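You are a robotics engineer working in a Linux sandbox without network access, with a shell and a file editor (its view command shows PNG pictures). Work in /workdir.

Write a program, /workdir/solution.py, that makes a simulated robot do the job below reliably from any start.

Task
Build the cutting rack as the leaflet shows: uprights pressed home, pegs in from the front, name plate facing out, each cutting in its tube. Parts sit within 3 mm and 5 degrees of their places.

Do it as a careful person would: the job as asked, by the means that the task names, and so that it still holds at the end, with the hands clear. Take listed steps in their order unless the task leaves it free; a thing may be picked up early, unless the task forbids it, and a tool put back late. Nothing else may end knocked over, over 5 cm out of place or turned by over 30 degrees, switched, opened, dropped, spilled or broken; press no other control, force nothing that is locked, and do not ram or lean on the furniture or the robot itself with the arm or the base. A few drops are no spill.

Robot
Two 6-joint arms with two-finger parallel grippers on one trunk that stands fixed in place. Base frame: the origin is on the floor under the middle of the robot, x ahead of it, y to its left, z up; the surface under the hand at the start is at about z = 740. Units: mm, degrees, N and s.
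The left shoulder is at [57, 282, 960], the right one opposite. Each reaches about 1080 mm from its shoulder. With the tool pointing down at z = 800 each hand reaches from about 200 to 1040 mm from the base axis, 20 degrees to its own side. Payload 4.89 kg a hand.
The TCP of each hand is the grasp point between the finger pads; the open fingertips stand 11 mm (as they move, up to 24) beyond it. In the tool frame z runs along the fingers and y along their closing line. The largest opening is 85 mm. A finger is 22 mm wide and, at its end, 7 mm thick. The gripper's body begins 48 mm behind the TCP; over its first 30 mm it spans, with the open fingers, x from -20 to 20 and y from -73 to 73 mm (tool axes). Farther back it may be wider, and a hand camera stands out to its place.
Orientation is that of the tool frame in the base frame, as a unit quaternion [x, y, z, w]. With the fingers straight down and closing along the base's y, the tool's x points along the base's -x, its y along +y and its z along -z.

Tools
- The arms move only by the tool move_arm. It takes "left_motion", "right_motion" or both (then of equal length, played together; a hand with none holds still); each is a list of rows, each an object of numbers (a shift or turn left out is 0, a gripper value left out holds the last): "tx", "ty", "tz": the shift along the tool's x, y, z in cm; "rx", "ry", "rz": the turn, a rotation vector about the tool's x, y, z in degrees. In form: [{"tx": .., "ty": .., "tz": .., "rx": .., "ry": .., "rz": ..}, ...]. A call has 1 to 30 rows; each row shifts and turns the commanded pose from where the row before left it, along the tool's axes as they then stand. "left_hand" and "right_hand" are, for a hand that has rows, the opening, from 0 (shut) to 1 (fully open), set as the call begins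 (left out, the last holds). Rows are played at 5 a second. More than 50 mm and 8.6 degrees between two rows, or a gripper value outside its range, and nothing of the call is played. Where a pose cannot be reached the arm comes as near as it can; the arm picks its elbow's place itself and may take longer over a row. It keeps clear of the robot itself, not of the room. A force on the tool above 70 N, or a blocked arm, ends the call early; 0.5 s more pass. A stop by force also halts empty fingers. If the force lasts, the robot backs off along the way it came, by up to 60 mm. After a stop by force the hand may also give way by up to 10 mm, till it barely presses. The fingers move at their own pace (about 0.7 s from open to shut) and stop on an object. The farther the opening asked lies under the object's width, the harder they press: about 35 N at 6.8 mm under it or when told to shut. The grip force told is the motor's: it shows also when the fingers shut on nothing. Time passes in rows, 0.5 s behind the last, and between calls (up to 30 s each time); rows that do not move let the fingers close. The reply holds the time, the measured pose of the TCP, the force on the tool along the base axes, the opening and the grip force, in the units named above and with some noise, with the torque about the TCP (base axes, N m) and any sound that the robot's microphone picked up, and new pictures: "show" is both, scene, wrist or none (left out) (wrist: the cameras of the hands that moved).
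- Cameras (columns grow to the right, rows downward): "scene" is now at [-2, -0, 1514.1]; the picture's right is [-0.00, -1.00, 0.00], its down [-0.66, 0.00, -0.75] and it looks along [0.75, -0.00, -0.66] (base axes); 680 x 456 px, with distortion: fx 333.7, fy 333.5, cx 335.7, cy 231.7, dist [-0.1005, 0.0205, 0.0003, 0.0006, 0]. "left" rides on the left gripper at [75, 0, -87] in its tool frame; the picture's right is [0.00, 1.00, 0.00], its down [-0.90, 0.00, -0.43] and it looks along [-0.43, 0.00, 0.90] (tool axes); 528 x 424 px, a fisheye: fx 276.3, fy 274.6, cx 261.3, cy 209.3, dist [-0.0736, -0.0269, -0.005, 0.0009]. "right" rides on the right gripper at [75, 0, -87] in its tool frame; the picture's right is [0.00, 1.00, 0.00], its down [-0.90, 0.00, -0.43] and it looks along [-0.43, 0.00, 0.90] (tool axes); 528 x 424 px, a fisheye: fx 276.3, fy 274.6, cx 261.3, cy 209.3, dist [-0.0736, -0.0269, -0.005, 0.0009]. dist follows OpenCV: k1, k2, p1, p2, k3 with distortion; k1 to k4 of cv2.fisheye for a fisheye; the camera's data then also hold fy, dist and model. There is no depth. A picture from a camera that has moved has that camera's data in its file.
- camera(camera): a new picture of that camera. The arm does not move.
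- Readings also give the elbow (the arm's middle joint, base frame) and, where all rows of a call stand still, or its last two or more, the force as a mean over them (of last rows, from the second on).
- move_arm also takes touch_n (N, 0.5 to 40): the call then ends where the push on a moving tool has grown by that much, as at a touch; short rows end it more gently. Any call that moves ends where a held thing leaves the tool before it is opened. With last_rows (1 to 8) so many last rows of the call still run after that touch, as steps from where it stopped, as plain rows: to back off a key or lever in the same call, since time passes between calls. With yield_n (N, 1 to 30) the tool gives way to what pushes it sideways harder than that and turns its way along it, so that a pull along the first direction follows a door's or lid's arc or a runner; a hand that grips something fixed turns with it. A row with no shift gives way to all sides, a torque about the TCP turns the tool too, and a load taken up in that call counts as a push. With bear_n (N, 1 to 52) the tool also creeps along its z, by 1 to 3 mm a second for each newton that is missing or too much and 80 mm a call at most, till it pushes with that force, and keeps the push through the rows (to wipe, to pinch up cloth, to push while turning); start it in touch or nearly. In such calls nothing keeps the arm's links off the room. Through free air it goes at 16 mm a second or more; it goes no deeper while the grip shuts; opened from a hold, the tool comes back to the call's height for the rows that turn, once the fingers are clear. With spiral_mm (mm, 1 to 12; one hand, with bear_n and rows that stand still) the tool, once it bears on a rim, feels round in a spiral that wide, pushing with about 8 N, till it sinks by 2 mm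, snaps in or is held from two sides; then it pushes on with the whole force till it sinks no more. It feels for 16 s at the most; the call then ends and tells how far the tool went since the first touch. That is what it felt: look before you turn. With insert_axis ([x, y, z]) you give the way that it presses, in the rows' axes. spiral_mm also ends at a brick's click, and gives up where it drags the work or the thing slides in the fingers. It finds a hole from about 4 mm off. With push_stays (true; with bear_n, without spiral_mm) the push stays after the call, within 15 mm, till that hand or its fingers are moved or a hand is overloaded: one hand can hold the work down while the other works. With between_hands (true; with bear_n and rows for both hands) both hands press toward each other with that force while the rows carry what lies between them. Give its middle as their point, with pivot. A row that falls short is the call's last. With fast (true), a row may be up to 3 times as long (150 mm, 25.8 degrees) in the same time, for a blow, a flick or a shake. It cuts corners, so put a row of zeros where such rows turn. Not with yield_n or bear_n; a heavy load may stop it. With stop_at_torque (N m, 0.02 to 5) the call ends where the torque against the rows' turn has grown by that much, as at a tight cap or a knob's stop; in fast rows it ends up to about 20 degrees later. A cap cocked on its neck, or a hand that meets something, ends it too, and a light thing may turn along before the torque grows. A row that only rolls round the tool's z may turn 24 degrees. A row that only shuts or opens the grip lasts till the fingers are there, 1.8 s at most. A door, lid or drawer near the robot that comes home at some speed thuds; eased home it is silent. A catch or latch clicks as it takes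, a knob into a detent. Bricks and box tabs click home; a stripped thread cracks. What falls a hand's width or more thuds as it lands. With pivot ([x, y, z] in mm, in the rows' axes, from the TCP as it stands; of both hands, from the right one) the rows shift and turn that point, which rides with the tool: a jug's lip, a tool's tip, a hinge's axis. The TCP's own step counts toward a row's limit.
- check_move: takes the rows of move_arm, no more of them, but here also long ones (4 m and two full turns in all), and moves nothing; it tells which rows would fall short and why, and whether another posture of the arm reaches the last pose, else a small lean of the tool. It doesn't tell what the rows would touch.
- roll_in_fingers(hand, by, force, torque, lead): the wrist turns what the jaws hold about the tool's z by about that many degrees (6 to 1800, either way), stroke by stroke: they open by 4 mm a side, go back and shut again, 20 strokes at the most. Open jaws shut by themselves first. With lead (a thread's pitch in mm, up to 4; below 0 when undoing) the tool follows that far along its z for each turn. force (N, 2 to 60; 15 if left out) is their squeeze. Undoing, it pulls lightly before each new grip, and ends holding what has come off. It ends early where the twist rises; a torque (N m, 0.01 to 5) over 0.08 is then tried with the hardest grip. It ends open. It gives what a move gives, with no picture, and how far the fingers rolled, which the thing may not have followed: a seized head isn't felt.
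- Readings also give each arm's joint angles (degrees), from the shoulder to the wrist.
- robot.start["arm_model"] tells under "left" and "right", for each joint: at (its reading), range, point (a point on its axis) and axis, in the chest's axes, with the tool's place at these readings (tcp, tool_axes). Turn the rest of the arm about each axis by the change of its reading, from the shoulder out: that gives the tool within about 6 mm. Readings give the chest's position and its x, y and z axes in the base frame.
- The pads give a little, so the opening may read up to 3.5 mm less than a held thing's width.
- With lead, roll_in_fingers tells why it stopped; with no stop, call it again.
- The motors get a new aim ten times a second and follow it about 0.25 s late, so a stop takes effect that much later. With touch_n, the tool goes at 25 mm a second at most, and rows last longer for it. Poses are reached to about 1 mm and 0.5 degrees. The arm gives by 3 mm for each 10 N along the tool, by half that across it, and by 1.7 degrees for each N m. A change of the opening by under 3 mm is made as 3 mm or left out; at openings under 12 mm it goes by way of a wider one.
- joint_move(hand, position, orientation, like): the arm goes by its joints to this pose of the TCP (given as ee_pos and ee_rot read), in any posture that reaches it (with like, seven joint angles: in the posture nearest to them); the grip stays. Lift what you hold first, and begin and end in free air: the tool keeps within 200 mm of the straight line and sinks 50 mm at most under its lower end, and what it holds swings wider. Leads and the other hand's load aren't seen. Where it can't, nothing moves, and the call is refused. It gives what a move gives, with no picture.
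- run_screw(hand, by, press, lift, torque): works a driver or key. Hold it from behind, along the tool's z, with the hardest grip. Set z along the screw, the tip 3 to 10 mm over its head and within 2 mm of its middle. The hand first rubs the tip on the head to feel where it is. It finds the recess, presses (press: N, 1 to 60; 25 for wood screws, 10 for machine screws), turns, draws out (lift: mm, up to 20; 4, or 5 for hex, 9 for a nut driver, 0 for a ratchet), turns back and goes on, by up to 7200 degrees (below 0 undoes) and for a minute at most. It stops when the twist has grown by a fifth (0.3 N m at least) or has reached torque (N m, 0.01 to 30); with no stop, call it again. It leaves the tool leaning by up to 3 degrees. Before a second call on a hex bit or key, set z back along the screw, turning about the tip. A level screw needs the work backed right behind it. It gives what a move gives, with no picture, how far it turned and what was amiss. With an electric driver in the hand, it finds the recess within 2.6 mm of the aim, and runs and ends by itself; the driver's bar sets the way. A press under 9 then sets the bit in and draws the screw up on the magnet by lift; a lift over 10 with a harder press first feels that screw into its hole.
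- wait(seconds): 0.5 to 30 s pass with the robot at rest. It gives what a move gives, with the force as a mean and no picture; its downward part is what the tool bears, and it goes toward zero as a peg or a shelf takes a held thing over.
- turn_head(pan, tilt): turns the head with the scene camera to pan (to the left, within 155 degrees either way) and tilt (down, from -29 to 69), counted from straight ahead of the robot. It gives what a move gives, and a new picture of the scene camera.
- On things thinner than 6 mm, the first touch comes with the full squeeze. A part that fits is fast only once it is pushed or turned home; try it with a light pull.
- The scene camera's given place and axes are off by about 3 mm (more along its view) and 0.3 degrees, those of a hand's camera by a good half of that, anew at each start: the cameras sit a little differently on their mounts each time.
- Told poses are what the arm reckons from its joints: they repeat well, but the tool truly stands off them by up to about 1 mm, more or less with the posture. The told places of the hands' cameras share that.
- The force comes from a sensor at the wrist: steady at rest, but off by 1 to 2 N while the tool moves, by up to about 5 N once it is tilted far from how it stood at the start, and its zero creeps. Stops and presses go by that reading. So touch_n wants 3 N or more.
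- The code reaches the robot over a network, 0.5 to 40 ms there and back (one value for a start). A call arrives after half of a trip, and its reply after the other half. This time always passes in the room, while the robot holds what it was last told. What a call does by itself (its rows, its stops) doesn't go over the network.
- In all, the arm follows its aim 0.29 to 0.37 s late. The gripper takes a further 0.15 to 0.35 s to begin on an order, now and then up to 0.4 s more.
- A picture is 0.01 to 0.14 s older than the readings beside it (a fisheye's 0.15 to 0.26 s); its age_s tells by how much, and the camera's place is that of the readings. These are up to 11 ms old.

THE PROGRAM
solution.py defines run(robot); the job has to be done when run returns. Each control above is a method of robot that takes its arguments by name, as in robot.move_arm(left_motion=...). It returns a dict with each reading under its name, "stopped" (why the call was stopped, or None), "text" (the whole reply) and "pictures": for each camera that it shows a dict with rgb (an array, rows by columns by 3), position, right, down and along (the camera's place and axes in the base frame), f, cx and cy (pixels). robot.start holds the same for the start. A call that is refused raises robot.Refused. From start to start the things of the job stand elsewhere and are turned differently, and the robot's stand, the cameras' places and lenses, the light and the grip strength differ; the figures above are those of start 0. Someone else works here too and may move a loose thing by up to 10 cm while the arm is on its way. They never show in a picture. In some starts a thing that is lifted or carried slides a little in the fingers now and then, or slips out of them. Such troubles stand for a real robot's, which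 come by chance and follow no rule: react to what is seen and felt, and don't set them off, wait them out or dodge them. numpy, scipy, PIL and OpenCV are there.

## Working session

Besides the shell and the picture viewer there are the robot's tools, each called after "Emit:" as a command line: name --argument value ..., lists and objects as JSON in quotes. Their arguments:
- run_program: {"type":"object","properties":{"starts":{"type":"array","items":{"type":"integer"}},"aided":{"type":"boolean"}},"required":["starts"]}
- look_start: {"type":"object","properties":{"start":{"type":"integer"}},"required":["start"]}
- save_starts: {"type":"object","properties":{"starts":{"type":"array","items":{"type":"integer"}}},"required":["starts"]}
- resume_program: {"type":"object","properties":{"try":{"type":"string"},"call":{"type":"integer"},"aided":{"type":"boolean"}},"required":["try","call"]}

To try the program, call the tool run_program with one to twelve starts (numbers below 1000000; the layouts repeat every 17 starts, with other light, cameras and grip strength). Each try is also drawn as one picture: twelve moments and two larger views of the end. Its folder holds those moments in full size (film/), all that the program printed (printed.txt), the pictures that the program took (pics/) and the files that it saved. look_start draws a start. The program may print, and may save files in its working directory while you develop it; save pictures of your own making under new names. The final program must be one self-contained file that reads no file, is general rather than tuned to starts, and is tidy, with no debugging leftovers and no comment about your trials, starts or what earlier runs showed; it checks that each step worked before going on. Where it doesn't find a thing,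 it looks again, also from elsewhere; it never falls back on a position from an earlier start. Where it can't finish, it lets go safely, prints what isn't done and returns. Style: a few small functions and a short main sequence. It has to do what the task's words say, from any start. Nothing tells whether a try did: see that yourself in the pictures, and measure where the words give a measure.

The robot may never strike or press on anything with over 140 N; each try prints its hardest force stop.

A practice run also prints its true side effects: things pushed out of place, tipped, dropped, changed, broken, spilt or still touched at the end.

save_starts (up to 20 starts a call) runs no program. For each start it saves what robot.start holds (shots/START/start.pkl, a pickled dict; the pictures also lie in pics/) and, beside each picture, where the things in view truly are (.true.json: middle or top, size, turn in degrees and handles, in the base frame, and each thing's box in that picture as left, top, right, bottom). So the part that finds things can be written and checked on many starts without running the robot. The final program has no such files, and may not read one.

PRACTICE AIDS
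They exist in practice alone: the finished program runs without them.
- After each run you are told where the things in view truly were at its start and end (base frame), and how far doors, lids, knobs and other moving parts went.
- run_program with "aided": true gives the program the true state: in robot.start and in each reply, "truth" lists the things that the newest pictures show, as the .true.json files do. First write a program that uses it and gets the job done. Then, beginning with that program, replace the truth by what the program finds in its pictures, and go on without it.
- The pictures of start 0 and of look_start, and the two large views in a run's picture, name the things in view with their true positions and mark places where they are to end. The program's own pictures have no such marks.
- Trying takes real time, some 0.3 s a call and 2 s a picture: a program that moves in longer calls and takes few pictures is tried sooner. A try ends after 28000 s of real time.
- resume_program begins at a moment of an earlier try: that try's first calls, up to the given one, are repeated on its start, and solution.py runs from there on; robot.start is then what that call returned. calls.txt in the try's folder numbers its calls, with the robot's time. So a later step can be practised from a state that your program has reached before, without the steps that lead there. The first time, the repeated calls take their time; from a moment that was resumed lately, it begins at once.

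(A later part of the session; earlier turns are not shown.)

Emit:
run_program --starts '[300,301,302,303,304,305,306,307,308,309,310,311]'

```text
start 300: the program ran to its end; ended at 1237 s after 795 calls; force stops 0; side effects: none; picture: runs/070_start300/film.png
truly, at the start (base frame, mm): rack base middle [845.0, -63.0, 756.0], turned -90.0 degrees; locking peg middle [709.0, 277.0, 749.0], turned -89.0 degrees; locking peg middle [737.0, 368.0, 749.0], turned 2.0 degrees; dark rail middle [741.0, -50.0, 756.0], turned -90.0 degrees; green rail middle [1012.0, -62.0, 756.0], turned -92.0 degrees; rooting tube middle [737.0, 206.0, 808.0], turned -88.0 degrees; pothos cutting middle [832.0, -463.0, 812.0], turned -81.0 degrees; rooting tube middle [792.0, 208.0, 808.0], turned -88.0 degrees; inch plant cutting middle [936.0, 336.0, 812.0], turned -98.0 degrees; rooting tube middle [847.0, 209.0, 808.0], turned -88.0 degrees; coleus cutting middle [817.0, 353.0, 812.0], turned -98.0 degrees; rooting tube middle [731.0, -315.0, 808.0], turned -90.0 degrees; pothos cutting middle [951.0, -444.0, 812.0], turned -81.0 degrees; rooting tube middle [786.0, -315.0, 808.0], turned -90.0 degrees; inch plant cutting middle [877.0, 345.0, 812.0], turned -98.0 degrees; rooting tube middle [841.0, -316.0, 808.0], turned -90.0 degrees
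truly, at the end (base frame, mm): rack base middle [845.0, -63.0, 756.0], turned -90.0 degrees; locking peg middle [846.0, 112.0, 851.0], turned -90.0 degrees; locking peg middle [849.0, -238.0, 851.0], turned -90.0 degrees; dark rail middle [850.0, -63.0, 793.0], turned -90.0 degrees; green rail middle [850.0, -63.0, 838.0], turned -90.0 degrees; rooting tube middle [850.0, -37.0, 807.0], turned -89.0 degrees; pothos cutting middle [849.0, 67.0, 864.0], turned -90.0 degrees; rooting tube middle [849.0, 14.0, 807.0], turned -89.0 degrees; inch plant cutting middle [850.0, 14.0, 864.0], turned -89.0 degrees; rooting tube middle [849.0, 67.0, 807.0], turned -90.0 degrees; coleus cutting middle [850.0, -193.0, 864.0], turned -90.0 degrees; rooting tube middle [851.0, -193.0, 807.0], turned -89.0 degrees; pothos cutting middle [851.0, -90.0, 864.0], turned -89.0 degrees; rooting tube middle [850.0, -141.0, 807.0], turned -89.0 degrees; inch plant cutting middle [851.0, -141.0, 864.0], turned -88.0 degrees; rooting tube middle [851.0, -89.0, 807.0], turned -90.0 degrees
The cutting is not in the fingers; trying again
The cutting is not between the fingers; trying again
The rack is built.

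start 301: the program ran to its end; ended at 1137 s after 733 calls; force stops 0; side effects: none; picture: runs/070_start301/film.png
truly, at the start (base frame, mm): rack base middle [817.0, 39.0, 756.0], turned -90.0 degrees; locking peg middle [649.0, 336.0, 749.0], turned -82.0 degrees; locking peg middle [661.0, 475.0, 749.0], turned -73.0 degrees; dark rail middle [682.0, 37.0, 756.0], turned -94.0 degrees; green rail middle [958.0, 39.0, 756.0], turned -92.0 degrees; rooting tube middle [728.0, 331.0, 808.0], turned -98.0 degrees; pothos cutting middle [835.0, -336.0, 812.0], turned -108.0 degrees; rooting tube middle [782.0, 324.0, 808.0], turned -98.0 degrees; inch plant cutting middle [886.0, 448.0, 812.0], turned -99.0 degrees; rooting tube middle [837.0, 316.0, 808.0], turned -98.0 degrees; coleus cutting middle [768.0, 467.0, 812.0], turned -99.0 degrees; rooting tube middle [684.0, -216.0, 808.0], turned -91.0 degrees; pothos cutting middle [949.0, -373.0, 812.0], turned -108.0 degrees; rooting tube middle [739.0, -217.0, 808.0], turned -91.0 degrees; inch plant cutting middle [827.0, 457.0, 812.0], turned -99.0 degrees; rooting tube middle [794.0, -218.0, 808.0], turned -91.0 degrees
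truly, at the end (base frame, mm): rack base middle [817.0, 39.0, 756.0], turned -90.0 degrees; locking peg middle [822.0, 214.0, 851.0], turned -90.0 degrees; locking peg middle [819.0, -136.0, 851.0], turned -91.0 degrees; dark rail middle [822.0, 39.0, 793.0], turned -90.0 degrees; green rail middle [822.0, 39.0, 838.0], turned -90.0 degrees; rooting tube middle [822.0, 64.0, 807.0], turned -91.0 degrees; pothos cutting middle [823.0, 168.0, 864.0], turned -91.0 degrees; rooting tube middle [822.0, 117.0, 807.0], turned -90.0 degrees; inch plant cutting middle [822.0, 116.0, 864.0], turned -91.0 degrees; rooting tube middle [823.0, 169.0, 807.0], turned -88.0 degrees; coleus cutting middle [821.0, -90.0, 864.0], turned -91.0 degrees; rooting tube middle [821.0, -91.0, 807.0], turned -91.0 degrees; pothos cutting middle [821.0, 13.0, 864.0], turned -90.0 degrees; rooting tube middle [821.0, -39.0, 807.0], turned -90.0 degrees; inch plant cutting middle [821.0, -39.0, 864.0], turned -91.0 degrees; rooting tube middle [822.0, 13.0, 807.0], turned -90.0 degrees
The cutting is not in the fingers; trying again
The rack is built.

start 302: the program ran to its end; ended at 1227 s after 819 calls; force stops 0; side effects: none; picture: runs/070_start302/film.png
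truly, at the start (base frame, mm): rack base middle [835.0, 9.0, 756.0], turned -93.0 degrees; locking peg middle [725.0, 343.0, 749.0], turned -103.0 degrees; locking peg middle [739.0, 434.0, 749.0], turned -83.0 degrees; dark rail middle [734.0, 11.0, 756.0], turned -88.0 degrees; green rail middle [978.0, -16.0, 756.0], turned -88.0 degrees; rooting tube middle [730.0, 265.0, 808.0], turned -90.0 degrees; pothos cutting middle [880.0, -361.0, 812.0], turned -105.0 degrees; rooting tube middle [785.0, 265.0, 808.0], turned -90.0 degrees; inch plant cutting middle [974.0, 418.0, 812.0], turned -66.0 degrees; rooting tube middle [840.0, 265.0, 808.0], turned -90.0 degrees; coleus cutting middle [865.0, 369.0, 812.0], turned -66.0 degrees; rooting tube middle [728.0, -271.0, 808.0], turned -89.0 degrees; pothos cutting middle [996.0, -391.0, 812.0], turned -105.0 degrees; rooting tube middle [783.0, -269.0, 808.0], turned -89.0 degrees; inch plant cutting middle [920.0, 393.0, 812.0], turned -66.0 degrees; rooting tube middle [838.0, -268.0, 808.0], turned -89.0 degrees
truly, at the end (base frame, mm): rack base middle [835.0, 9.0, 756.0], turned -93.0 degrees; locking peg middle [846.0, 183.0, 851.0], turned -93.0 degrees; locking peg middle [829.0, -166.0, 851.0], turned -93.0 degrees; dark rail middle [840.0, 8.0, 793.0], turned -93.0 degrees; green rail middle [840.0, 8.0, 838.0], turned -93.0 degrees; rooting tube middle [842.0, 34.0, 807.0], turned -92.0 degrees; pothos cutting middle [846.0, 138.0, 864.0], turned -92.0 degrees; rooting tube middle [844.0, 87.0, 807.0], turned -92.0 degrees; inch plant cutting middle [843.0, 87.0, 864.0], turned -92.0 degrees; rooting tube middle [847.0, 139.0, 807.0], turned -93.0 degrees; coleus cutting middle [833.0, -120.0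, 864.0], turned -93.0 degrees; rooting tube middle [834.0, -121.0, 807.0], turned -93.0 degrees; pothos cutting middle [839.0, -17.0, 864.0], turned -93.0 degrees; rooting tube middle [836.0, -69.0, 807.0], turned -92.0 degrees; inch plant cutting middle [837.0, -69.0, 864.0], turned -93.0 degrees; rooting tube middle [839.0, -17.0, 807.0], turned -92.0 degrees
The cutting is not between the fingers; trying again
The cutting is not in the fingers; trying again
The cutting is not between the fingers; trying again
The rack is built.

start 303: the program ran to its end; ended at 1049 s after 698 calls; force stops 0; side effects: none; picture: runs/070_start303/film.png
truly, at the start (base frame, mm): rack base middle [731.0, 107.0, 756.0], turned -92.0 degrees; locking peg middle [617.0, 412.0, 749.0], turned -124.0 degrees; locking peg middle [608.0, 475.0, 749.0], turned -104.0 degrees; dark rail middle [630.0, 105.0, 756.0], turned -89.0 degrees; green rail middle [860.0, 99.0, 756.0], turned -81.0 degrees; rooting tube middle [693.0, 368.0, 808.0], turned -88.0 degrees; pothos cutting middle [762.0, -307.0, 812.0], turned -92.0 degrees; rooting tube middle [748.0, 369.0, 808.0], turned -88.0 degrees; inch plant cutting middle [822.0, 504.0, 812.0], turned -87.0 degrees; rooting tube middle [803.0, 371.0, 808.0], turned -88.0 degrees; coleus cutting middle [702.0, 497.0, 812.0], turned -87.0 degrees; rooting tube middle [754.0, -166.0, 808.0], turned -98.0 degrees; pothos cutting middle [882.0, -312.0, 812.0], turned -92.0 degrees; rooting tube middle [808.0, -173.0, 808.0], turned -98.0 degrees; inch plant cutting middle [762.0, 501.0, 812.0], turned -87.0 degrees; rooting tube middle [863.0, -181.0, 808.0], turned -98.0 degrees
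truly, at the end (base frame, mm): rack base middle [731.0, 107.0, 756.0], turned -92.0 degrees; locking peg middle [741.0, 282.0, 851.0], turned -93.0 degrees; locking peg middle [727.0, -68.0, 851.0], turned -93.0 degrees; dark rail middle [737.0, 107.0, 793.0], turned -92.0 degrees; green rail middle [737.0, 107.0, 838.0], turned -92.0 degrees; rooting tube middle [740.0, 185.0, 807.0], turned -92.0 degrees; pothos cutting middle [743.0, 237.0, 864.0], turned -90.0 degrees; rooting tube middle [743.0, 237.0, 807.0], turned -92.0 degrees; inch plant cutting middle [740.0, 186.0, 864.0], turned -92.0 degrees; rooting tube middle [737.0, 133.0, 807.0], turned -92.0 degrees; coleus cutting middle [731.0, -23.0, 864.0], turned -93.0 degrees; rooting tube middle [736.0, 81.0, 807.0], turned -92.0 degrees; pothos cutting middle [736.0, 81.0, 864.0], turned -92.0 degrees; rooting tube middle [734.0, 29.0, 807.0], turned -92.0 degrees; inch plant cutting middle [734.0, 30.0, 864.0], turned -93.0 degrees; rooting tube middle [731.0, -23.0, 807.0], turned -92.0 degrees
The rack is built.

start 304: the program ran to its end; ended at 1054 s after 702 calls; force stops 0; side effects: none; picture: runs/070_start304/film.png
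truly, at the start (base frame, mm): rack base middle [779.0, 87.0, 756.0], turned -87.0 degrees; locking peg middle [619.0, 450.0, 749.0], turned -91.0 degrees; locking peg middle [650.0, 556.0, 749.0], turned -65.0 degrees; dark rail middle [606.0, 88.0, 756.0], turned -90.0 degrees; green rail middle [904.0, 64.0, 756.0], turned -96.0 degrees; rooting tube middle [649.0, 378.0, 808.0], turned -94.0 degrees; pothos cutting middle [797.0, -323.0, 812.0], turned -62.0 degrees; rooting tube middle [703.0, 374.0, 808.0], turned -94.0 degrees; inch plant cutting middle [822.0, 481.0, 812.0], turned -84.0 degrees; rooting tube middle [758.0, 371.0, 808.0], turned -94.0 degrees; coleus cutting middle [702.0, 469.0, 812.0], turned -84.0 degrees; rooting tube middle [615.0, -168.0, 808.0], turned -90.0 degrees; pothos cutting middle [903.0, -267.0, 812.0], turned -62.0 degrees; rooting tube middle [670.0, -168.0, 808.0], turned -90.0 degrees; inch plant cutting middle [762.0, 475.0, 812.0], turned -84.0 degrees; rooting tube middle [725.0, -168.0, 808.0], turned -90.0 degrees
truly, at the end (base frame, mm): rack base middle [779.0, 87.0, 756.0], turned -87.0 degrees; locking peg middle [771.0, 261.0, 851.0], turned -87.0 degrees; locking peg middle [792.0, -88.0, 851.0], turned -87.0 degrees; dark rail middle [784.0, 87.0, 793.0], turned -87.0 degrees; green rail middle [784.0, 87.0, 838.0], turned -87.0 degrees; rooting tube middle [792.0, -42.0, 807.0], turned -87.0 degrees; pothos cutting middle [777.0, 216.0, 864.0], turned -87.0 degrees; rooting tube middle [780.0, 165.0, 807.0], turned -86.0 degrees; inch plant cutting middle [780.0, 166.0, 864.0], turned -87.0 degrees; rooting tube middle [777.0, 217.0, 807.0], turned -86.0 degrees; coleus cutting middle [792.0, -43.0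, 864.0], turned -86.0 degrees; rooting tube middle [789.0, 9.0, 807.0], turned -85.0 degrees; pothos cutting middle [786.0, 60.0, 864.0], turned -86.0 degrees; rooting tube middle [786.0, 60.0, 807.0], turned -87.0 degrees; inch plant cutting middle [790.0, 9.0, 864.0], turned -88.0 degrees; rooting tube middle [782.0, 113.0, 807.0], turned -87.0 degrees
The rack is built.

start 305: the program ran to its end; ended at 1423 s after 857 calls; force stops 0; side effects: none; picture: runs/070_start305/film.png
truly, at the start (base frame, mm): rack base middle [757.0, -42.0, 756.0], turned -94.0 degrees; locking peg middle [647.0, 299.0, 749.0], turned 35.0 degrees; locking peg middle [610.0, 365.0, 749.0], turned -95.0 degrees; dark rail middle [615.0, -51.0, 756.0], turned -94.0 degrees; green rail middle [866.0, -43.0, 756.0], turned -90.0 degrees; rooting tube middle [630.0, 215.0, 808.0], turned -90.0 degrees; pothos cutting middle [694.0, -459.0, 812.0], turned -76.0 degrees; rooting tube middle [685.0, 215.0, 808.0], turned -90.0 degrees; inch plant cutting middle [889.0, 338.0, 812.0], turned -85.0 degrees; rooting tube middle [740.0, 215.0, 808.0], turned -90.0 degrees; coleus cutting middle [770.0, 327.0, 812.0], turned -85.0 degrees; rooting tube middle [640.0, -314.0, 808.0], turned -88.0 degrees; pothos cutting middle [810.0, -429.0, 812.0], turned -76.0 degrees; rooting tube middle [695.0, -313.0, 808.0], turned -88.0 degrees; inch plant cutting middle [829.0, 333.0, 812.0], turned -85.0 degrees; rooting tube middle [750.0, -311.0, 808.0], turned -88.0 degrees
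truly, at the end (base frame, mm): rack base middle [757.0, -42.0, 756.0], turned -94.0 degrees; locking peg middle [771.0, 133.0, 851.0], turned -94.0 degrees; locking peg middle [749.0, -217.0, 851.0], turned -94.0 degrees; dark rail middle [762.0, -42.0, 793.0], turned -94.0 degrees; green rail middle [762.0, -42.0, 838.0], turned -94.0 degrees; rooting tube middle [763.0, -17.0, 807.0], turned -93.0 degrees; pothos cutting middle [771.0, 88.0, 864.0], turned -94.0 degrees; rooting tube middle [767.0, 35.0, 807.0], turned -94.0 degrees; inch plant cutting middle [766.0, 35.0, 864.0], turned -94.0 degrees; rooting tube middle [771.0, 87.0, 807.0], turned -95.0 degrees; coleus cutting middle [753.0, -171.0, 864.0], turned -94.0 degrees; rooting tube middle [754.0, -171.0, 807.0], turned -94.0 degrees; pothos cutting middle [760.0, -68.0, 864.0], turned -94.0 degrees; rooting tube middle [757.0, -121.0, 807.0], turned -94.0 degrees; inch plant cutting middle [757.0, -121.0, 864.0], turned -93.0 degrees; rooting tube middle [760.0, -68.0, 807.0], turned -86.0 degrees
The upright does not come up with the hand; trying again
A move ended early: stopped in row 19 (left hand): the held thing left the tool; the commanded pose is now the measured one; trying again
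The rack is built.

start 306: the program ran to its end; ended at 1208 s after 764 calls; force stops 0; side effects: none; picture: runs/070_start306/film.png
truly, at the start (base frame, mm): rack base middle [846.0, 56.0, 756.0], turned -93.0 degrees; locking peg middle [785.0, 388.0, 749.0], turned -108.0 degrees; locking peg middle [818.0, 463.0, 749.0], turned -63.0 degrees; dark rail middle [720.0, 54.0, 756.0], turned -93.0 degrees; green rail middle [988.0, 46.0, 756.0], turned -90.0 degrees; rooting tube middle [752.0, 315.0, 808.0], turned -90.0 degrees; pothos cutting middle [818.0, -329.0, 812.0], turned -107.0 degrees; rooting tube middle [807.0, 315.0, 808.0], turned -90.0 degrees; inch plant cutting middle [1016.0, 458.0, 812.0], turned -85.0 degrees; rooting tube middle [862.0, 316.0, 808.0], turned -90.0 degrees; coleus cutting middle [897.0, 447.0, 812.0], turned -85.0 degrees; rooting tube middle [745.0, -208.0, 808.0], turned -94.0 degrees; pothos cutting middle [933.0, -364.0, 812.0], turned -107.0 degrees; rooting tube middle [800.0, -212.0, 808.0], turned -94.0 degrees; inch plant cutting middle [956.0, 452.0, 812.0], turned -85.0 degrees; rooting tube middle [854.0, -216.0, 808.0], turned -94.0 degrees
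truly, at the end (base frame, mm): rack base middle [846.0, 56.0, 756.0], turned -93.0 degrees; locking peg middle [856.0, 231.0, 851.0], turned -93.0 degrees; locking peg middle [841.0, -119.0, 851.0], turned -93.0 degrees; dark rail middle [851.0, 56.0, 793.0], turned -93.0 degrees; green rail middle [851.0, 56.0, 838.0], turned -93.0 degrees; rooting tube middle [852.0, 81.0, 807.0], turned -92.0 degrees; pothos cutting middle [857.0, 186.0, 864.0], turned -93.0 degrees; rooting tube middle [854.0, 133.0, 807.0], turned -92.0 degrees; inch plant cutting middle [854.0, 134.0, 864.0], turned -86.0 degrees; rooting tube middle [856.0, 186.0, 807.0], turned -93.0 degrees; coleus cutting middle [844.0, -74.0, 864.0], turned -97.0 degrees; rooting tube middle [845.0, -73.0, 807.0], turned -93.0 degrees; pothos cutting middle [849.0, 30.0, 864.0], turned -93.0 degrees; rooting tube middle [847.0, -22.0, 807.0], turned -92.0 degrees; inch plant cutting middle [847.0, -21.0, 864.0], turned -93.0 degrees; rooting tube middle [849.0, 30.0, 807.0], turned -88.0 degrees
The upright does not come up with the hand; trying again
The rack is built.

start 307: the program ran to its end; ended at 1169 s after 738 calls; force stops 0; side effects: none; picture: runs/070_start307/film.png
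truly, at the start (base frame, mm): rack base middle [811.0, 62.0, 756.0], turned -95.0 degrees; locking peg middle [744.0, 402.0, 749.0], turned 42.0 degrees; locking peg middle [656.0, 381.0, 749.0], turned -87.0 degrees; dark rail middle [705.0, 62.0, 756.0], turned -90.0 degrees; green rail middle [977.0, 16.0, 756.0], turned -94.0 degrees; rooting tube middle [654.0, 314.0, 808.0], turned -89.0 degrees; pothos cutting middle [751.0, -376.0, 812.0], turned -70.0 degrees; rooting tube middle [709.0, 315.0, 808.0], turned -89.0 degrees; inch plant cutting middle [947.0, 463.0, 812.0], turned -70.0 degrees; rooting tube middle [764.0, 316.0, 808.0], turned -89.0 degrees; coleus cutting middle [834.0, 422.0, 812.0], turned -70.0 degrees; rooting tube middle [663.0, -206.0, 808.0], turned -94.0 degrees; pothos cutting middle [863.0, -334.0, 812.0], turned -70.0 degrees; rooting tube middle [718.0, -210.0, 808.0], turned -94.0 degrees; inch plant cutting middle [890.0, 442.0, 812.0], turned -70.0 degrees; rooting tube middle [773.0, -215.0, 808.0], turned -94.0 degrees
truly, at the end (base frame, mm): rack base middle [811.0, 62.0, 756.0], turned -95.0 degrees; locking peg middle [829.0, 236.0, 851.0], turned -95.0 degrees; locking peg middle [798.0, -113.0, 851.0], turned -95.0 degrees; dark rail middle [816.0, 61.0, 793.0], turned -95.0 degrees; green rail middle [816.0, 61.0, 838.0], turned -95.0 degrees; rooting tube middle [818.0, 87.0, 807.0], turned -94.0 degrees; pothos cutting middle [827.0, 191.0, 864.0], turned -95.0 degrees; rooting tube middle [823.0, 139.0, 807.0], turned -94.0 degrees; inch plant cutting middle [824.0, 139.0, 864.0], turned -95.0 degrees; rooting tube middle [827.0, 191.0, 807.0], turned -95.0 degrees; coleus cutting middle [805.0, -68.0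, 864.0], turned -95.0 degrees; rooting tube middle [805.0, -69.0, 807.0], turned -94.0 degrees; pothos cutting middle [814.0, 35.0, 864.0], turned -96.0 degrees; rooting tube middle [810.0, -16.0, 807.0], turned -95.0 degrees; inch plant cutting middle [810.0, -16.0, 864.0], turned -95.0 degrees; rooting tube middle [813.0, 35.0, 807.0], turned -95.0 degrees
The cutting is not in the fingers; trying again
The rack is built.

start 308: the program ran to its end; ended at 1137 s after 724 calls; force stops 0; side effects: none; picture: runs/070_start308/film.png
truly, at the start (base frame, mm): rack base middle [852.0, 7.0, 756.0], turned -83.0 degrees; locking peg middle [698.0, 351.0, 749.0], turned -116.0 degrees; locking peg middle [806.0, 466.0, 749.0], turned -60.0 degrees; dark rail middle [728.0, 12.0, 756.0], turned -95.0 degrees; green rail middle [992.0, -19.0, 756.0], turned -89.0 degrees; rooting tube middle [708.0, 264.0, 808.0], turned -90.0 degrees; pothos cutting middle [809.0, -419.0, 812.0], turned -83.0 degrees; rooting tube middle [763.0, 264.0, 808.0], turned -90.0 degrees; inch plant cutting middle [979.0, 358.0, 812.0], turned -92.0 degrees; rooting tube middle [818.0, 264.0, 808.0], turned -90.0 degrees; coleus cutting middle [859.0, 362.0, 812.0], turned -92.0 degrees; rooting tube middle [716.0, -268.0, 808.0], turned -92.0 degrees; pothos cutting middle [929.0, -404.0, 812.0], turned -83.0 degrees; rooting tube middle [771.0, -270.0, 808.0], turned -92.0 degrees; inch plant cutting middle [919.0, 360.0, 812.0], turned -92.0 degrees; rooting tube middle [826.0, -272.0, 808.0], turned -92.0 degrees
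truly, at the end (base frame, mm): rack base middle [852.0, 7.0, 756.0], turned -83.0 degrees; locking peg middle [834.0, 181.0, 851.0], turned -83.0 degrees; locking peg middle [876.0, -166.0, 851.0], turned -83.0 degrees; dark rail middle [857.0, 8.0, 793.0], turned -83.0 degrees; green rail middle [857.0, 8.0, 838.0], turned -83.0 degrees; rooting tube middle [854.0, 33.0, 807.0], turned -83.0 degrees; pothos cutting middle [842.0, 136.0, 864.0], turned -83.0 degrees; rooting tube middle [848.0, 85.0, 807.0], turned -83.0 degrees; inch plant cutting middle [847.0, 85.0, 864.0], turned -85.0 degrees; rooting tube middle [841.0, 137.0, 807.0], turned -83.0 degrees; coleus cutting middle [873.0, -122.0, 864.0], turned -84.0 degrees; rooting tube middle [873.0, -122.0, 807.0], turned -83.0 degrees; pothos cutting middle [861.0, -19.0, 864.0], turned -82.0 degrees; rooting tube middle [867.0, -70.0, 807.0], turned -83.0 degrees; inch plant cutting middle [866.0, -70.0, 864.0], turned -84.0 degrees; rooting tube middle [861.0, -18.0, 807.0], turned -83.0 degrees
The rack is built.

start 309: the program ran to its end; ended at 1134 s after 738 calls; force stops 0; side effects: none; picture: runs/070_start309/film.png
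truly, at the start (base frame, mm): rack base middle [770.0, 10.0, 756.0], turned -93.0 degrees; locking peg middle [605.0, 325.0, 749.0], turned 62.0 degrees; locking peg middle [602.0, 419.0, 749.0], turned -72.0 degrees; dark rail middle [659.0, 10.0, 756.0], turned -89.0 degrees; green rail middle [929.0, -6.0, 756.0], turned -96.0 degrees; rooting tube middle [681.0, 267.0, 808.0], turned -91.0 degrees; pothos cutting middle [820.0, -364.0, 812.0], turned -111.0 degrees; rooting tube middle [736.0, 267.0, 808.0], turned -91.0 degrees; inch plant cutting middle [841.0, 370.0, 812.0], turned -118.0 degrees; rooting tube middle [791.0, 266.0, 808.0], turned -91.0 degrees; coleus cutting middle [735.0, 426.0, 812.0], turned -118.0 degrees; rooting tube middle [616.0, -263.0, 808.0], turned -86.0 degrees; pothos cutting middle [933.0, -406.0, 812.0], turned -111.0 degrees; rooting tube middle [671.0, -259.0, 808.0], turned -86.0 degrees; inch plant cutting middle [788.0, 398.0, 812.0], turned -118.0 degrees; rooting tube middle [726.0, -256.0, 808.0], turned -86.0 degrees
truly, at the end (base frame, mm): rack base middle [770.0, 10.0, 756.0], turned -93.0 degrees; locking peg middle [780.0, 184.0, 851.0], turned -92.0 degrees; locking peg middle [764.0, -165.0, 851.0], turned -93.0 degrees; dark rail middle [775.0, 9.0, 793.0], turned -93.0 degrees; green rail middle [775.0, 9.0, 838.0], turned -93.0 degrees; rooting tube middle [776.0, 35.0, 807.0], turned -93.0 degrees; pothos cutting middle [782.0, 139.0, 864.0], turned -93.0 degrees; rooting tube middle [778.0, 87.0, 807.0], turned -93.0 degrees; inch plant cutting middle [779.0, 86.0, 864.0], turned -92.0 degrees; rooting tube middle [782.0, 140.0, 807.0], turned -92.0 degrees; coleus cutting middle [768.0, -121.0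, 864.0], turned -93.0 degrees; rooting tube middle [768.0, -120.0, 807.0], turned -93.0 degrees; pothos cutting middle [774.0, -17.0, 864.0], turned -93.0 degrees; rooting tube middle [772.0, -68.0, 807.0], turned -92.0 degrees; inch plant cutting middle [772.0, -69.0, 864.0], turned -93.0 degrees; rooting tube middle [773.0, -17.0, 807.0], turned -92.0 degrees
The rack is built.

start 310: the program ran to its end; ended at 1205 s after 801 calls; force stops 0; side effects: none; picture: runs/070_start310/film.png
truly, at the start (base frame, mm): rack base middle [779.0, 85.0, 756.0], turned -90.0 degrees; locking peg middle [617.0, 441.0, 749.0], turned -91.0 degrees; locking peg middle [606.0, 504.0, 749.0], turned -37.0 degrees; dark rail middle [655.0, 90.0, 756.0], turned -91.0 degrees; green rail middle [882.0, 107.0, 756.0], turned -90.0 degrees; rooting tube middle [629.0, 357.0, 808.0], turned -88.0 degrees; pothos cutting middle [715.0, -334.0, 812.0], turned -58.0 degrees; rooting tube middle [684.0, 359.0, 808.0], turned -88.0 degrees; inch plant cutting middle [832.0, 533.0, 812.0], turned -71.0 degrees; rooting tube middle [739.0, 361.0, 808.0], turned -88.0 degrees; coleus cutting middle [719.0, 493.0, 812.0], turned -71.0 degrees; rooting tube middle [620.0, -164.0, 808.0], turned -91.0 degrees; pothos cutting middle [816.0, -270.0, 812.0], turned -58.0 degrees; rooting tube middle [675.0, -166.0, 808.0], turned -91.0 degrees; inch plant cutting middle [776.0, 513.0, 812.0], turned -71.0 degrees; rooting tube middle [730.0, -167.0, 808.0], turned -91.0 degrees
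truly, at the end (base frame, mm): rack base middle [779.0, 85.0, 756.0], turned -90.0 degrees; locking peg middle [782.0, 260.0, 851.0], turned -90.0 degrees; locking peg middle [782.0, -90.0, 851.0], turned -90.0 degrees; dark rail middle [784.0, 85.0, 793.0], turned -90.0 degrees; green rail middle [784.0, 85.0, 838.0], turned -90.0 degrees; rooting tube middle [784.0, -46.0, 807.0], turned -91.0 degrees; pothos cutting middle [784.0, 216.0, 864.0], turned -91.0 degrees; rooting tube middle [784.0, 162.0, 807.0], turned -90.0 degrees; inch plant cutting middle [784.0, 163.0, 864.0], turned -90.0 degrees; rooting tube middle [785.0, 215.0, 807.0], turned -91.0 degrees; coleus cutting middle [783.0, -46.0, 864.0], turned -90.0 degrees; rooting tube middle [784.0, 6.0, 807.0], turned -90.0 degrees; pothos cutting middle [784.0, 59.0, 864.0], turned -90.0 degrees; rooting tube middle [784.0, 58.0, 807.0], turned -90.0 degrees; inch plant cutting middle [783.0, 7.0, 864.0], turned -90.0 degrees; rooting tube middle [785.0, 111.0, 807.0], turned -90.0 degrees
The peg does not go in; trying again
The rack is built.

start 311: the program ran to its end; ended at 991 s after 665 calls; force stops 0; side effects: none; picture: runs/070_start311/film.png
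truly, at the start (base frame, mm): rack base middle [771.0, 163.0, 756.0], turned -92.0 degrees; locking peg middle [621.0, 490.0, 749.0], turned -91.0 degrees; locking peg middle [597.0, 560.0, 749.0], turned -66.0 degrees; dark rail middle [672.0, 149.0, 756.0], turned -91.0 degrees; green rail middle [880.0, 150.0, 756.0], turned -90.0 degrees; rooting tube middle [615.0, 415.0, 808.0], turned -89.0 degrees; pothos cutting middle [789.0, -209.0, 812.0], turned -90.0 degrees; rooting tube middle [670.0, 416.0, 808.0], turned -89.0 degrees; inch plant cutting middle [818.0, 515.0, 812.0], turned -102.0 degrees; rooting tube middle [725.0, 418.0, 808.0], turned -89.0 degrees; coleus cutting middle [701.0, 541.0, 812.0], turned -102.0 degrees; rooting tube middle [617.0, -118.0, 808.0], turned -86.0 degrees; pothos cutting middle [909.0, -210.0, 812.0], turned -90.0 degrees; rooting tube middle [672.0, -114.0, 808.0], turned -86.0 degrees; inch plant cutting middle [760.0, 528.0, 812.0], turned -102.0 degrees; rooting tube middle [727.0, -110.0, 808.0], turned -86.0 degrees
truly, at the end (base frame, mm): rack base middle [771.0, 163.0, 756.0], turned -92.0 degrees; locking peg middle [781.0, 337.0, 851.0], turned -93.0 degrees; locking peg middle [767.0, -12.0, 851.0], turned -92.0 degrees; dark rail middle [776.0, 162.0, 793.0], turned -92.0 degrees; green rail middle [776.0, 162.0, 838.0], turned -92.0 degrees; rooting tube middle [777.0, 189.0, 807.0], turned -92.0 degrees; pothos cutting middle [782.0, 292.0, 864.0], turned -93.0 degrees; rooting tube middle [779.0, 240.0, 807.0], turned -93.0 degrees; inch plant cutting middle [818.0, 515.0, 812.0], turned -102.0 degrees; rooting tube middle [782.0, 292.0, 807.0], turned -93.0 degrees; coleus cutting middle [771.0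, 33.0, 864.0], turned -93.0 degrees; rooting tube middle [771.0, 32.0, 807.0], turned -93.0 degrees; pothos cutting middle [775.0, 135.0, 864.0], turned -92.0 degrees; rooting tube middle [773.0, 85.0, 807.0], turned -92.0 degrees; inch plant cutting middle [773.0, 85.0, 864.0], turned -93.0 degrees; rooting tube middle [775.0, 136.0, 807.0], turned -92.0 degrees
The cutting is not seen in its place; trying again
Giving up: a cutting has fallen. Not in place: 3 x cutting
```

View /workdir/runs/070_start311/film.png

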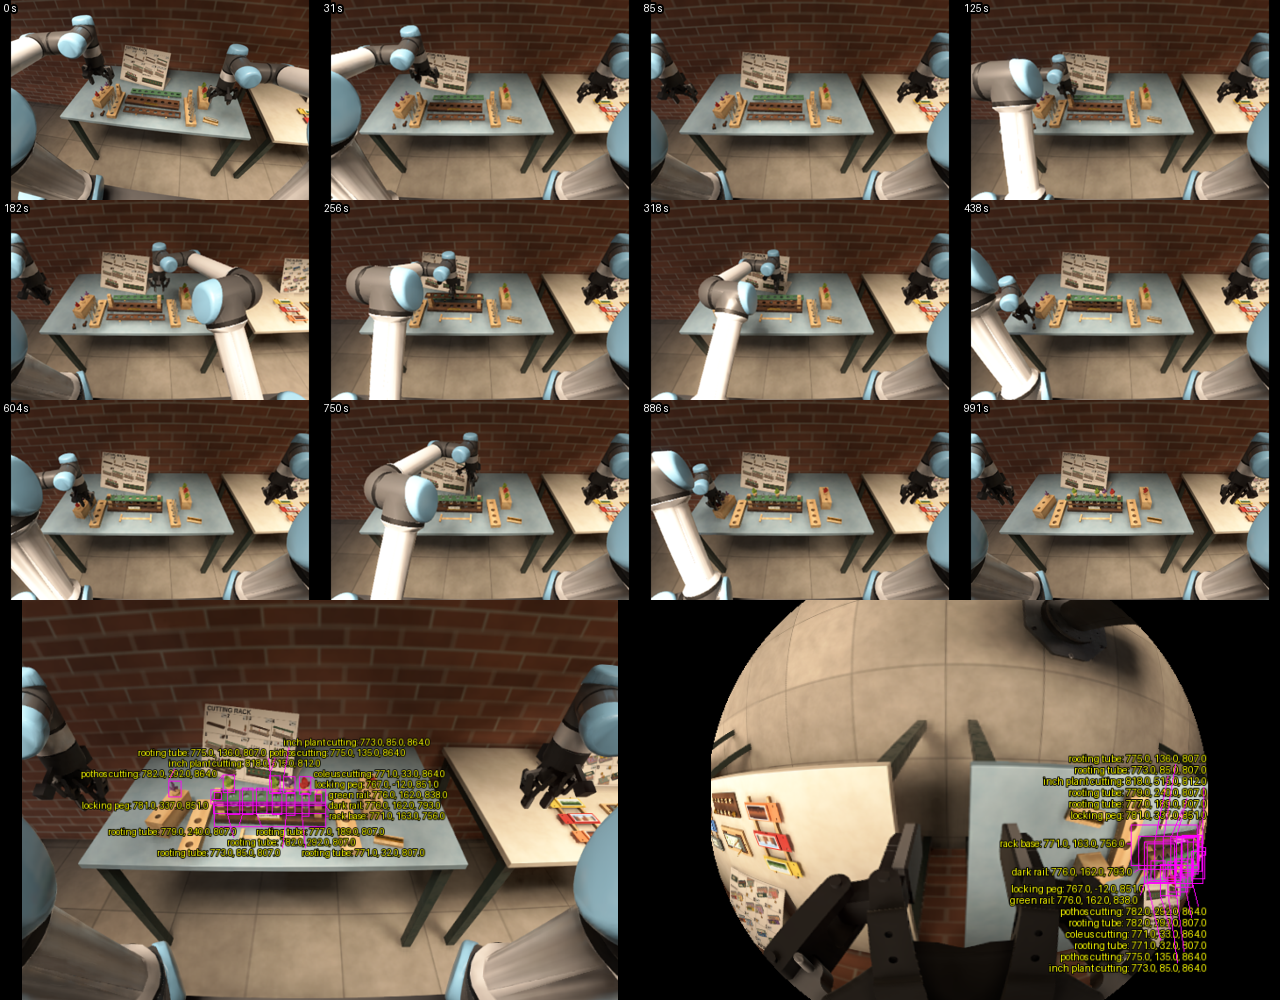

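```bash
cd /workdir && cp solution.py tmp/solution_070.py; ls runs/070_start311 | head; ls runs/070_start311/pics | tail -24; tail -50 runs/070_start311/calls.txt | cut -c1-260; cat dev/rp.py; cat dev/sp.py
```

```text
calls.txt
film
film.png
pics
printed.txt
solution.py
670_left.json
670_left.png
674_left.json
674_left.png
677_left.json
677_left.png
681_left.json
681_left.png
686_left.json
686_left.png
692_left.json
692_left.png
695_left.json
695_left.png
702_left.json
702_left.png
706_left.json
706_left.png
709_left.json
709_left.png
714_left.json
714_left.png
718_left.json
718_left.png
616 914.4 s move_arm
617 915.4 s wait
618 915.4 s camera
619 916.8 s move_arm
620 919.3 s move_arm
621 920.3 s wait
622 920.3 s camera
623 923.8 s move_arm
624 924.8 s wait
625 924.8 s camera
626 930.3 s move_arm
627 931.2 s move_arm
628 932.2 s wait
629 932.2 s camera
630 933.2 s move_arm
631 937.5 s move_arm
632 938.5 s wait
633 938.5 s camera
634 939.5 s move_arm
635 941.0 s move_arm
636 942.0 s wait
637 946.5 s move_arm
638 947.5 s wait
639 947.5 s camera
640 954.1 s move_arm
641 955.1 s wait
642 955.1 s camera
643 956.1 s move_arm
644 957.1 s move_arm
645 958.0 s move_arm
646 958.9 s move_arm
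647 965.6 s move_arm
648 966.6 s wait
649 966.6 s camera
650 968.2 s move_arm
651 970.7 s move_arm
652 971.7 s wait
653 971.7 s camera
654 975.2 s move_arm
655 976.2 s wait
656 976.2 s camera
657 977.3 s move_arm
658 979.8 s move_arm
659 981.1 s move_arm
660 982.1 s wait
661 982.1 s camera
662 986.6 s move_arm
663 987.6 s wait
664 987.6 s camera
665 990.9 s move_arm
from lib import *
import json
def pic(run,i):
    f=glob.glob(f'/workdir/runs/{run}/pics/{i:03d}_*.json')[0]; j=json.load(open(f)); j['rgb']=cv2.imread(f[:-4]+'png')[...,::-1].copy(); return j,f.split('_')[-1][:-5]
def cam_in_tool(run,side):
    """camera pose in tool frame from a dev run's stored view"""
    for f in sorted(glob.glob(f'/workdir/runs/{run}/v*.pkl')):
        d=load(f)
        if len(d['hands']):
            v=lv(f); T=d['hands'][-1]@inv(hand_boxes(20)[-2]); return inv(T)@View(v.lens,np.eye(4),NO_BOXES).pose
def replay_view(job,run,i,C,opening):
    p,side=pic(run,i); arm=job.arms[side=='right']
    arm.pose=View(p,np.eye(4),NO_BOXES).pose@inv(C); arm.opening=opening; arm.grip_force=30
    return arm,View(p,arm.mount,arm.pose@hand_boxes(opening)[:-1])
# show pics: sp.py run:id ...
import glob,sys,cv2,os,numpy as np
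k=float(os.environ.get('K',1.5)); n=int(os.environ.get('N',4)); c=eval(os.environ.get('C','0,424,0,528')); T=[]
for a in sys.argv[1:]:
    r,i=a.split(':'); im=cv2.imread(glob.glob(f'/workdir/runs/{r}/pics/{int(i):03d}_*.png')[0])[::-1,::-1][c[0]:c[1],c[2]:c[3]]
    im=cv2.resize(im,None,fx=k,fy=k,interpolation=cv2.INTER_CUBIC); cv2.putText(im,a[-7:],(4,16),0,.55,(255,255,255),1); T.append(im)
while len(T)%n: T.append(0*T[0])
cv2.imwrite('/workdir/tmp/a.png',np.vstack([np.hstack(T[i:i+n]) for i in range(0,len(T),n)]))
```

```bash
cd /workdir && ls runs/070_start311/pics | grep png | tail -18 | tr '\n' ' '; K=0.9 python3 dev/sp.py $(ls runs/070_start311/pics | grep png | tail -16 | sed 's/_.*//; s/^/070_start311:/')
```

```text
637_right.png 642_right.png 647_left.png 651_left.png 657_left.png 662_left.png 670_left.png 674_left.png 677_left.png 681_left.png 686_left.png 692_left.png 695_left.png 702_left.png 706_left.png 709_left.png 714_left.png 718_left.png 
```

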